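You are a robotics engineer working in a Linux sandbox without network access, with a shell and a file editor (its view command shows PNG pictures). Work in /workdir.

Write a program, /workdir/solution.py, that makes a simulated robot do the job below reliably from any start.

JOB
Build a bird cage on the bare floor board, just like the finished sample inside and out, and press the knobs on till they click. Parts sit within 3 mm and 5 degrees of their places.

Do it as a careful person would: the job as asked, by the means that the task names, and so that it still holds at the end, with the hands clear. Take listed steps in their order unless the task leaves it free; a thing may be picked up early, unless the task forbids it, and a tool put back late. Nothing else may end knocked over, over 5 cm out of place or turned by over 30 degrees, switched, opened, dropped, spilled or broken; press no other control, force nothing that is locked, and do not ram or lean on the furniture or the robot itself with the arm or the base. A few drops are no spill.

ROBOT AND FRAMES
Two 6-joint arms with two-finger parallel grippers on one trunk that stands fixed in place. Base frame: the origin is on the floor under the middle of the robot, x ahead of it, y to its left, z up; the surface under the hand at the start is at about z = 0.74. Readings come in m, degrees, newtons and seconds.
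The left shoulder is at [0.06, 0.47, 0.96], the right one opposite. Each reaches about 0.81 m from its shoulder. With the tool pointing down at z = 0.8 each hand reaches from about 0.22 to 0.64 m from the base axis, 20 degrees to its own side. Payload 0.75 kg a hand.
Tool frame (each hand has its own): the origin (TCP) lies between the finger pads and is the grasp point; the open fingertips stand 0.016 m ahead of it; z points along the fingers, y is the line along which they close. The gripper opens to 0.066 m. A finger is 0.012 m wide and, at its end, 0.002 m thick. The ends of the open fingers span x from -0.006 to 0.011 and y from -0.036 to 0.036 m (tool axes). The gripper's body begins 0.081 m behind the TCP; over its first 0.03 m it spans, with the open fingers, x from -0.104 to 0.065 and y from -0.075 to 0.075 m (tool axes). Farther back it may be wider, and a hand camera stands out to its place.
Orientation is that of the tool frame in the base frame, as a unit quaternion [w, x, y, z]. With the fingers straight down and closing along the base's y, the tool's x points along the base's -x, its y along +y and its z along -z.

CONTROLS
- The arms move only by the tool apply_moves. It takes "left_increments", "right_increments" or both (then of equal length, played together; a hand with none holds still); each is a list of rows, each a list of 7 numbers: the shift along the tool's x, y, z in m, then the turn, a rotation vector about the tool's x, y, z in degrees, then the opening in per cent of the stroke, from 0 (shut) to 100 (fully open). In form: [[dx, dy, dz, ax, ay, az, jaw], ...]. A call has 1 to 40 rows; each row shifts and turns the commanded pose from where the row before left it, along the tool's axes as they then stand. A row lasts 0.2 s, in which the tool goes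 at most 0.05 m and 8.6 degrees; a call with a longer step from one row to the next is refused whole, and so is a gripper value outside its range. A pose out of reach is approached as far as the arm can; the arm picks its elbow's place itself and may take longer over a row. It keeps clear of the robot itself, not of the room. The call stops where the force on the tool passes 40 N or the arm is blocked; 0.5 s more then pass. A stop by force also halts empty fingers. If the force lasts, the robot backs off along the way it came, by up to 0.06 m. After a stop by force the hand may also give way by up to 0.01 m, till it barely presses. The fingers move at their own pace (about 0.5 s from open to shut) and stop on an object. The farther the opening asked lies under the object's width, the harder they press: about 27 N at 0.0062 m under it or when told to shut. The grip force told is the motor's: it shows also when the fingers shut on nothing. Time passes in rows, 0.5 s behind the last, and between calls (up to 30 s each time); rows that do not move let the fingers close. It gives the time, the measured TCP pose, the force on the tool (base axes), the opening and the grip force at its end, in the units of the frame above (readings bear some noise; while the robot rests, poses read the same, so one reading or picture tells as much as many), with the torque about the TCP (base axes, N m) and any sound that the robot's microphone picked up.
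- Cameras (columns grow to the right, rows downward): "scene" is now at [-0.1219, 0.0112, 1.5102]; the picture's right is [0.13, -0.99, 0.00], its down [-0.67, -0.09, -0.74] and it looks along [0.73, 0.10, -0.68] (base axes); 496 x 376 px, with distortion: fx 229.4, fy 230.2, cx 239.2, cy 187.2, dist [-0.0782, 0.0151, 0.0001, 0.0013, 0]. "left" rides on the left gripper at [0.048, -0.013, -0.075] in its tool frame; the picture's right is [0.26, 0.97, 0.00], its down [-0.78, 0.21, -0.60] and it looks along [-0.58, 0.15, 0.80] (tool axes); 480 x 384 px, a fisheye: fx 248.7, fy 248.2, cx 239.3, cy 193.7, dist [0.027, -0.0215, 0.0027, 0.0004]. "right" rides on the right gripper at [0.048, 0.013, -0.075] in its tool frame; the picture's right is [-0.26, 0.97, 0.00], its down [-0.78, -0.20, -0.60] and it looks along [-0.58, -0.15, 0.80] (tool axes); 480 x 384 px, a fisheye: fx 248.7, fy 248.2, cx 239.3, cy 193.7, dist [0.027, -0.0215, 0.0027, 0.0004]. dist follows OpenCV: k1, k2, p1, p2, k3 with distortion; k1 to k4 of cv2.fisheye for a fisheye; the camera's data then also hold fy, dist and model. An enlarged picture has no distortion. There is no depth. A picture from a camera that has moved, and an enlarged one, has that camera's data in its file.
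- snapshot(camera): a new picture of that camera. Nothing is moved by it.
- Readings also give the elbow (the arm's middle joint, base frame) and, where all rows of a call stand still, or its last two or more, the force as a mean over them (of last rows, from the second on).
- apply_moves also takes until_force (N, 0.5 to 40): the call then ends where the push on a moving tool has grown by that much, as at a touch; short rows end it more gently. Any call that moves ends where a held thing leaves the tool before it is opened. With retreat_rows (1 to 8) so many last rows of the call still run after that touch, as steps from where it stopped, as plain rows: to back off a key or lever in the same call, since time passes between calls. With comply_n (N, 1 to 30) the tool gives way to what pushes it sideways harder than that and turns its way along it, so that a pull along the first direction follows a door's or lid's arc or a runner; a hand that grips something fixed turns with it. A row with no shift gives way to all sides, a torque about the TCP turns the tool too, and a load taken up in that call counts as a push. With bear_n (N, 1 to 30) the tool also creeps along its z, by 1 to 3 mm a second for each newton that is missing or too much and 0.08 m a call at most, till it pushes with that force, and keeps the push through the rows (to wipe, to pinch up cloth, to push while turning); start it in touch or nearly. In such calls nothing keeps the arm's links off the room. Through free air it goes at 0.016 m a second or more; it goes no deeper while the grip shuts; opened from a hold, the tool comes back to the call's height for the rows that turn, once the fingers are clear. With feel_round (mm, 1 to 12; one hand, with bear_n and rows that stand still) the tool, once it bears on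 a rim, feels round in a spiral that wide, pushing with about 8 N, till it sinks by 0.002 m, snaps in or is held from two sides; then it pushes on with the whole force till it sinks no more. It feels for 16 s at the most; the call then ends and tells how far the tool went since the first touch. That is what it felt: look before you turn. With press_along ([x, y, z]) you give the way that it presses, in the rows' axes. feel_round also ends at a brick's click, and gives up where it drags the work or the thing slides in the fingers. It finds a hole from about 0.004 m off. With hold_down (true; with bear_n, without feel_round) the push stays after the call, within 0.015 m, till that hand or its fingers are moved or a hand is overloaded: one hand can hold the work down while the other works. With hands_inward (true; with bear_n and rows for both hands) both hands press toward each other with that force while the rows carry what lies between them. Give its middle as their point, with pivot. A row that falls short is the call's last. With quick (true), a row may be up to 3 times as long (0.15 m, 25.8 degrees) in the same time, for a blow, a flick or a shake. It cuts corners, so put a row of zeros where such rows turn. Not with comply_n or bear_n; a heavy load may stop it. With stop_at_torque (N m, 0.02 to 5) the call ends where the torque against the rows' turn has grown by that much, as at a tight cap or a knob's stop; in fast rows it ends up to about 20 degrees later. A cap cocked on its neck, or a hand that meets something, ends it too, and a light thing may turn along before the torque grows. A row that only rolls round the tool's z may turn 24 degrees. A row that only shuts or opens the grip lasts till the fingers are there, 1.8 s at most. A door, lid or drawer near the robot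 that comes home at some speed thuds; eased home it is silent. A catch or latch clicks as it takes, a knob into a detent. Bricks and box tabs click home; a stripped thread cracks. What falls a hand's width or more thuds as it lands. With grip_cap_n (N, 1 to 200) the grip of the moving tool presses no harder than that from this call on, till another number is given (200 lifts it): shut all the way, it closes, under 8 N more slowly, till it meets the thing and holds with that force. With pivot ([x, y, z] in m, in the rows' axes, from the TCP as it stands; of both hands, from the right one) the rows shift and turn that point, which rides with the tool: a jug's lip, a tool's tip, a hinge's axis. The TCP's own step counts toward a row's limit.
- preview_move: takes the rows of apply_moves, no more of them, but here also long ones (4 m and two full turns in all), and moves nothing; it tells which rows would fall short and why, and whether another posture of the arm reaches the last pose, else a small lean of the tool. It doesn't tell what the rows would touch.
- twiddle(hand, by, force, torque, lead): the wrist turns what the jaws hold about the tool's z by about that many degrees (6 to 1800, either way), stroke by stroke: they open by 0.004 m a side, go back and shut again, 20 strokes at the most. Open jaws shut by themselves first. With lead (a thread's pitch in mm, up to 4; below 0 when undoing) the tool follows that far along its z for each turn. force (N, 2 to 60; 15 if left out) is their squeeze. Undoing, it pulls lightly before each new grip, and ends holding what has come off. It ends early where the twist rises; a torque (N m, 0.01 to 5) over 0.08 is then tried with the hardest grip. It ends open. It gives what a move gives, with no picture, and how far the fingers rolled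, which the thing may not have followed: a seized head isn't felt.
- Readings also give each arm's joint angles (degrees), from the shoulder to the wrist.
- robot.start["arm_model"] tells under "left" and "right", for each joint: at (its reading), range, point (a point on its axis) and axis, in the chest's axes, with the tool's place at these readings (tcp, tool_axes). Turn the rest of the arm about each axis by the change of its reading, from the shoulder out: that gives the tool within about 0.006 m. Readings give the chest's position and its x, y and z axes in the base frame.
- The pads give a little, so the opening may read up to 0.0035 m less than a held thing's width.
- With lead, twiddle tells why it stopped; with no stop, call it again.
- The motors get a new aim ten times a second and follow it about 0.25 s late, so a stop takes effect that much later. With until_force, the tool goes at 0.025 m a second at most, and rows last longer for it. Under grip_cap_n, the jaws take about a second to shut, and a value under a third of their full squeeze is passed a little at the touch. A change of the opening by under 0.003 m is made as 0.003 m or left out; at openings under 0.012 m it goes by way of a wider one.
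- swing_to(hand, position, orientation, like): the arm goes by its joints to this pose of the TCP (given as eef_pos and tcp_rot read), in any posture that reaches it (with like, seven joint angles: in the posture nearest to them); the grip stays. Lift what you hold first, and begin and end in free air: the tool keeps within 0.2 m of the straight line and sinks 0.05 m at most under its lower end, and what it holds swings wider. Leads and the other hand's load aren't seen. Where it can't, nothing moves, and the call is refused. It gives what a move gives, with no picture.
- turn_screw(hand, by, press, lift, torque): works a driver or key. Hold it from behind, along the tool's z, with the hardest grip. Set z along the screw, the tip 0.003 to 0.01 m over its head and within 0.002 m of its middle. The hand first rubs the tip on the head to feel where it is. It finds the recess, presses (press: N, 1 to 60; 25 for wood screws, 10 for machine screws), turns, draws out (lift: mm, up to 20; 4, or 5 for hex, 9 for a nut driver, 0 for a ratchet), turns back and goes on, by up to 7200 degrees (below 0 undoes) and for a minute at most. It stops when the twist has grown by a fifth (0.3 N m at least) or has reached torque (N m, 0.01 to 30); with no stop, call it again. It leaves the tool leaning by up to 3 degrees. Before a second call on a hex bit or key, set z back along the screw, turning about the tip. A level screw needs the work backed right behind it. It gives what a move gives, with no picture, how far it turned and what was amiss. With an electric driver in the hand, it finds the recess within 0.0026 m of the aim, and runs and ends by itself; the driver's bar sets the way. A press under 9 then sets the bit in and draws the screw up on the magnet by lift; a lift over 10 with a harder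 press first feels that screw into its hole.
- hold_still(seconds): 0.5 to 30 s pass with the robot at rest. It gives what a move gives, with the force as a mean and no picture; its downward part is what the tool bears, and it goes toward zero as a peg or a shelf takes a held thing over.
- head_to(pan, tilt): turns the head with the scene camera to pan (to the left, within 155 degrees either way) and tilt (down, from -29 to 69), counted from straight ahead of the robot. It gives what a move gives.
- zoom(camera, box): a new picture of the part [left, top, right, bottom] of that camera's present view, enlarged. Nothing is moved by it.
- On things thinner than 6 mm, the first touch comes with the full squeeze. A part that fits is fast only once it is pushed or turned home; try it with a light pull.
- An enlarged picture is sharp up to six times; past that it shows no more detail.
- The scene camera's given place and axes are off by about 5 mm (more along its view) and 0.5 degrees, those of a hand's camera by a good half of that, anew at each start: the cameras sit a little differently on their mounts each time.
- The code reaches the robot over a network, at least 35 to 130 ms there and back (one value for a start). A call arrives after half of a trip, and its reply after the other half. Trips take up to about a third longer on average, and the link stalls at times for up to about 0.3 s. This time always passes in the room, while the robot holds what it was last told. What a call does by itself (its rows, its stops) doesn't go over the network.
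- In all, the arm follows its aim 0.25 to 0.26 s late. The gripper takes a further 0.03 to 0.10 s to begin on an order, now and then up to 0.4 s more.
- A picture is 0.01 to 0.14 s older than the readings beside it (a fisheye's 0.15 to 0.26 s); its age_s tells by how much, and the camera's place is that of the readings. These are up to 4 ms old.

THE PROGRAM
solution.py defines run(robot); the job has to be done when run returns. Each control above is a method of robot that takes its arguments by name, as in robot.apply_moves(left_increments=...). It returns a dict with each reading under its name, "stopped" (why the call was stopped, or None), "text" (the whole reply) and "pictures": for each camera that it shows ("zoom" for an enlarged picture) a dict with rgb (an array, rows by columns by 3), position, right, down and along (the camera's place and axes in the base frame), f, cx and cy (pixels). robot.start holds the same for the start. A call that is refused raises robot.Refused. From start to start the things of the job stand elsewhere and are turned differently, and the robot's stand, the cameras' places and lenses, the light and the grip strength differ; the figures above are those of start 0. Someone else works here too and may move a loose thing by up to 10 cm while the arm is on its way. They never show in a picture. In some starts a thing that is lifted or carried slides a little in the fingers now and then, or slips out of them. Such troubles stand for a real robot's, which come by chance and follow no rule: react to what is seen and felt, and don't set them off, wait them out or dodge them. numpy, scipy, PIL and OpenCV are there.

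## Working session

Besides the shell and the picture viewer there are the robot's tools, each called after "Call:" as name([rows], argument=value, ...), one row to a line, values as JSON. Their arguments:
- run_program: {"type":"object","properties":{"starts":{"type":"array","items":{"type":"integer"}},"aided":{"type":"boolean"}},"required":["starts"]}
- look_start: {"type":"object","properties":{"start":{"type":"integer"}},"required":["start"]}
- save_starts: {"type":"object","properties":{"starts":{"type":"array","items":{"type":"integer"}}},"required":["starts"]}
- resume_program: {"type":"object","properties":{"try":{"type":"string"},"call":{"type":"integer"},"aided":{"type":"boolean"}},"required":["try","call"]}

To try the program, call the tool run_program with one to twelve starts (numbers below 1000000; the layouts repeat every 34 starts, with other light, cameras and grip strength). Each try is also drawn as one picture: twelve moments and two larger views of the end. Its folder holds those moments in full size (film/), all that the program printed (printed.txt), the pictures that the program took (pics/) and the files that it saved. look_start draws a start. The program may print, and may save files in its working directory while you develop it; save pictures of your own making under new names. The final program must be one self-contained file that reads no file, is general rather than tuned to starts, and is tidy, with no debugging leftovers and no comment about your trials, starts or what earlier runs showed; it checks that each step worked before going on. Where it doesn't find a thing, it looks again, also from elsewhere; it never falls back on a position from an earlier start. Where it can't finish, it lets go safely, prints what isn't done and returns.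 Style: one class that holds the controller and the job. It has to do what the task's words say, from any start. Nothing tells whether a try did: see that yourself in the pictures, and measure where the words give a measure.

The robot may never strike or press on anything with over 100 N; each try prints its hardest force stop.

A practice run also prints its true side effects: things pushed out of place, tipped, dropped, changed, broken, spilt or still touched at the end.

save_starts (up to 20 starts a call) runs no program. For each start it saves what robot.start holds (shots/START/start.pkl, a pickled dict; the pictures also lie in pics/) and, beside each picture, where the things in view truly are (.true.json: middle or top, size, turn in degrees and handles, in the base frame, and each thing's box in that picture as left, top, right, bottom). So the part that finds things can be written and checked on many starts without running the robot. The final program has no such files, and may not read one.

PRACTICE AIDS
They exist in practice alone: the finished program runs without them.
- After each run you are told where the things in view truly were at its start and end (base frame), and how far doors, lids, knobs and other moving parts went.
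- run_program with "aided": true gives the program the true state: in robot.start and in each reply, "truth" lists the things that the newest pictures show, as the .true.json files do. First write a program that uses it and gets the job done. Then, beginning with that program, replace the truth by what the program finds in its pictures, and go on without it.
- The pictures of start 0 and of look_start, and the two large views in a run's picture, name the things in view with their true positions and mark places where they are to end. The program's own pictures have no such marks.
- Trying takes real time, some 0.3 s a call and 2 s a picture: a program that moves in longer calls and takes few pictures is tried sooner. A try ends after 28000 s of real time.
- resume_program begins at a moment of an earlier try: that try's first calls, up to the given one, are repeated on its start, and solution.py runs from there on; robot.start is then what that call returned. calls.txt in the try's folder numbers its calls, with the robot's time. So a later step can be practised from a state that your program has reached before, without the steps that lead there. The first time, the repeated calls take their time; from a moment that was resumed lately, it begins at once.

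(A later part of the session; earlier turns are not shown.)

```bash
cd /workdir && cat > chk059.py <<'E'
import numpy as np
# x y z(mm) turn: board, 4 posts, 2 short walls, door wall, long wall, perch, cup, roof, 4 knobs
D={
220:"411 44 750 76;363 168 840 76;495 134 840 76;310 -42 840 165;441 -75 841 -13;376 -59 834 -14;429 151 834 -14;468 30 834 -104;336 63 834 -105;391 2 788 76;415 97 762 0;402 47 931 -104;363 168 932 0;495 134 932 0;441 -75 932 0;310 -42 932 0",
221:"394 26 750 90;318 135 840 90;452 -82 840 -93;316 -82 841 -90;454 134 841 90;384 -82 834 180;386 134 834 180;453 26 834 90;317 27 834 90;385 -19 788 -90;385 77 762 0;385 26 931 90;318 135 932 0;452 -82 932 0;454 134 932 0;316 -82 932 0",
222:"386 31 750 93;303 134 840 93;451 -74 840 -89;315 -82 840 -87;439 142 840 93;383 -77 834 3;371 138 834 3;446 34 834 -87;309 26 834 -87;379 -15 788 -87;374 82 762 0;377 30 930 -87;439 142 932 0;451 -74 932 0;303 134 932 0;315 -82 932 0",
223:"388 83 750 165;298 168 840 75;507 112 840 75;264 36 840 -15;473 -19 840 167;281 101 834 -105;490 46 834 -105;403 139 834 -15;368 8 834 -15;430 63 788 165;335 87 762 0;385 74 931 -15;298 168 932 0;473 -19 932 0;264 36 932 0;507 112 932 0",
224:"433 10 750 -30;565 23 840 60;377 131 840 60;310 13 840 -29;498 -95 840 -119;531 -36 834 60;343 72 834 -120;404 -41 834 -29;470 77 834 -30;399 40 788 -30;483 -8 762 0;437 18 930 -30;498 -95 932 0;565 23 932 0;377 131 932 0;310 13 932 0",
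225:"380 83 750 164;292 169 840 75;500 111 840 74;255 38 840 -16;463 -20 840 -16;273 103 834 -106;481 45 834 -106;396 140 834 -16;359 9 834 -16;421 62 788 164;328 89 762 0;378 75 930 -16;292 169 932 0;500 111 932 0;255 38 932 0;463 -20 932 0",
226:"388 25 750 92;307 131 840 92;450 -81 840 1;314 -85 840 -88;443 135 840 92;382 -83 834 2;375 133 834 2;447 27 834 -88;311 23 834 -88;380 -20 788 -88;376 78 762 0;378 25 930 92;307 131 932 0;314 -85 932 0;443 135 932 0;450 -81 932 0",
227:"404 27 750 76;356 151 840 76;489 117 840 76;303 -58 840 -104;435 -92 840 -15;369 -75 834 166;423 134 834 -14;462 13 834 -104;330 47 834 -104;384 -14 788 -104;409 79 762 0;396 29 930 76;435 -92 932 0;303 -58 932 0;489 117 932 0;356 151 932 0",
228:"407 67 750 -179;514 128 840 -88;517 -8 840 91;301 -11 840 -89;298 124 840 -89;515 60 834 91;299 57 834 -89;406 126 834 1;408 -10 834 1;452 59 788 -179;354 58 762 0;407 58 930 1;298 124 932 0;514 128 932 0;517 -8 932 0;301 -11 932 0",
229:"414 127 750 -90;491 235 840 -1;354 19 840 0;491 19 841 -91;355 235 841 -90;423 19 834 180;424 235 834 0;355 127 834 -90;491 127 834 -90;423 172 788 -90;423 75 762 0;422 127 931 90;354 19 932 0;491 235 932 0;355 235 932 0;491 19 932 0",
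230:"390 47 750 -106;434 -78 840 -16;303 -40 840 164;362 168 841 74;493 130 840 -106;368 -58 834 164;428 149 834 -16;333 64 834 -106;464 26 834 -106;411 88 788 -106;385 -5 762 0;398 45 931 74;434 -78 932 0;303 -40 932 0;493 130 932 0;362 168 932 0",
231:"375 36 750 180;483 -41 840 0;267 -40 841 180;267 96 840 0;483 95 840 -91;483 27 834 90;267 28 834 -90;375 96 834 0;376 -41 834 0;420 27 788 0;323 28 762 0;375 28 931 0;267 -40 932 0;267 96 932 0;483 95 932 0;483 -41 932 0"}
C=[(108,68),(-108,68),(-108,-68),(108,-68)]
N=[([c+(840,) for c in C],0,90)]*4+[([(108,0,834),(-108,0,834)],90,180)]*2+[([(0,-68,834)],0,180),([(0,68,834)],0,180),([(-45,0,788)],0,180),([(52,0,762)],0,None),([(0,0,930.5)],0,180)]+[([c+(932,) for c in C],0,None)]*4
for s,t in D.items():
    A=np.array([r.split() for r in t.split(';')],float);a=np.radians(A[0,3]);R=np.array([[np.cos(a),-np.sin(a)],[np.sin(a),np.cos(a)]])
    o=A[0,:2]+R@(0,9);P=np.c_[(A[1:,:2]-o)@R,A[1:,2]]
    e=[np.linalg.norm(np.array(n)-p,axis=1).min() for p,(n,_,_) in zip(P,N)]
    g=[abs((r-A[0,3]-y+m/2)%m-m/2) for r,(_,y,m) in zip(A[1:,3],N) if m]
    print(s,'worst %.1f mm, %.0f deg'%(max(e),max(g)))
E
python3 chk059.py; md5sum solution.py final_059.py; grep -n "print(\|open(\|pickle\|DEV\|^import\|^from\|^class" solution.py; grep -n -i "trial\|start [0-9]\|earlier\|debug\|TODO" solution.py; sed -n 1,22p solution.py; tail -8 solution.py
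```

```text
220 worst 1.5 mm, 1 deg
221 worst 1.4 mm, 3 deg
222 worst 1.1 mm, 2 deg
223 worst 1.3 mm, 2 deg
224 worst 1.5 mm, 1 deg
225 worst 1.3 mm, 1 deg
226 worst 1.8 mm, 1 deg
227 worst 1.7 mm, 1 deg
228 worst 1.5 mm, 1 deg
229 worst 1.1 mm, 1 deg
230 worst 1.7 mm, 0 deg
231 worst 1.4 mm, 1 deg
c0268a115b8421d1159f963a82a84030  solution.py
c0268a115b8421d1159f963a82a84030  final_059.py
6:import itertools
7:from contextlib import contextmanager
8:from types import SimpleNamespace
10:import cv2
11:import numpy as np
12:from scipy import ndimage
13:from scipy.optimize import linear_sum_assignment
14:from scipy.sparse.csgraph import dijkstra
15:from scipy.spatial import ConvexHull
16:from scipy.spatial.transform import Rotation
978:class CageBuilder:
2473:            print(trouble)
2508:        print("Not done: " + "; ".join(undone) if undone else "The cage is built.")
"""Builds the bird cage with both arms.

Every part, joint and camera is a frame with an uncertain pose. The parts' edges are fitted to the pictures, which
finds the parts and calibrates arms and cameras in one filter. Grips and paths are planned against those frames.
"""
import itertools
from contextlib import contextmanager
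from types import SimpleNamespace

import cv2
import numpy as np
from scipy import ndimage
from scipy.optimize import linear_sum_assignment
from scipy.sparse.csgraph import dijkstra
from scipy.spatial import ConvexHull
from scipy.spatial.transform import Rotation

MM = 1e-3
DEG = np.pi / 180
UP = np.array([0.0, 0.0, 1.0])
CUBE = np.array(list(itertools.product((-1, 1), repeat=3)))

                self.attempt(self.retire, arm)
        undone = [f"a {place.kind} isn't in its place" if not place.part else f"the {place.part.name} hasn't clicked"
                  for place in self.places if not (place.part and place.fast)]
        print("Not done: " + "; ".join(undone) if undone else "The cage is built.")


def run(robot):
    CageBuilder(robot).build()
```

View /workdir/runs/059_start228/film.png

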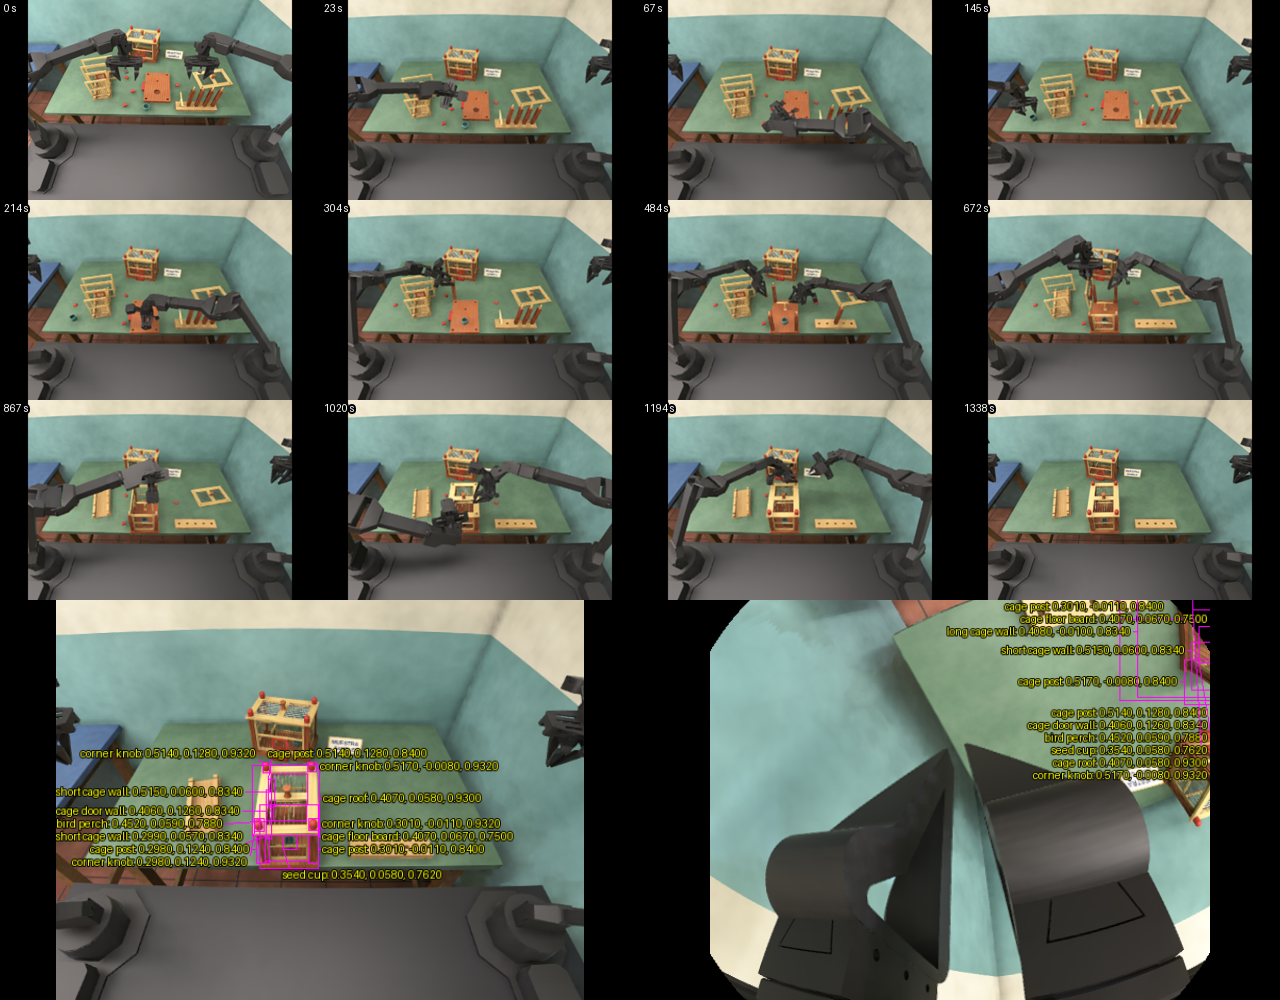

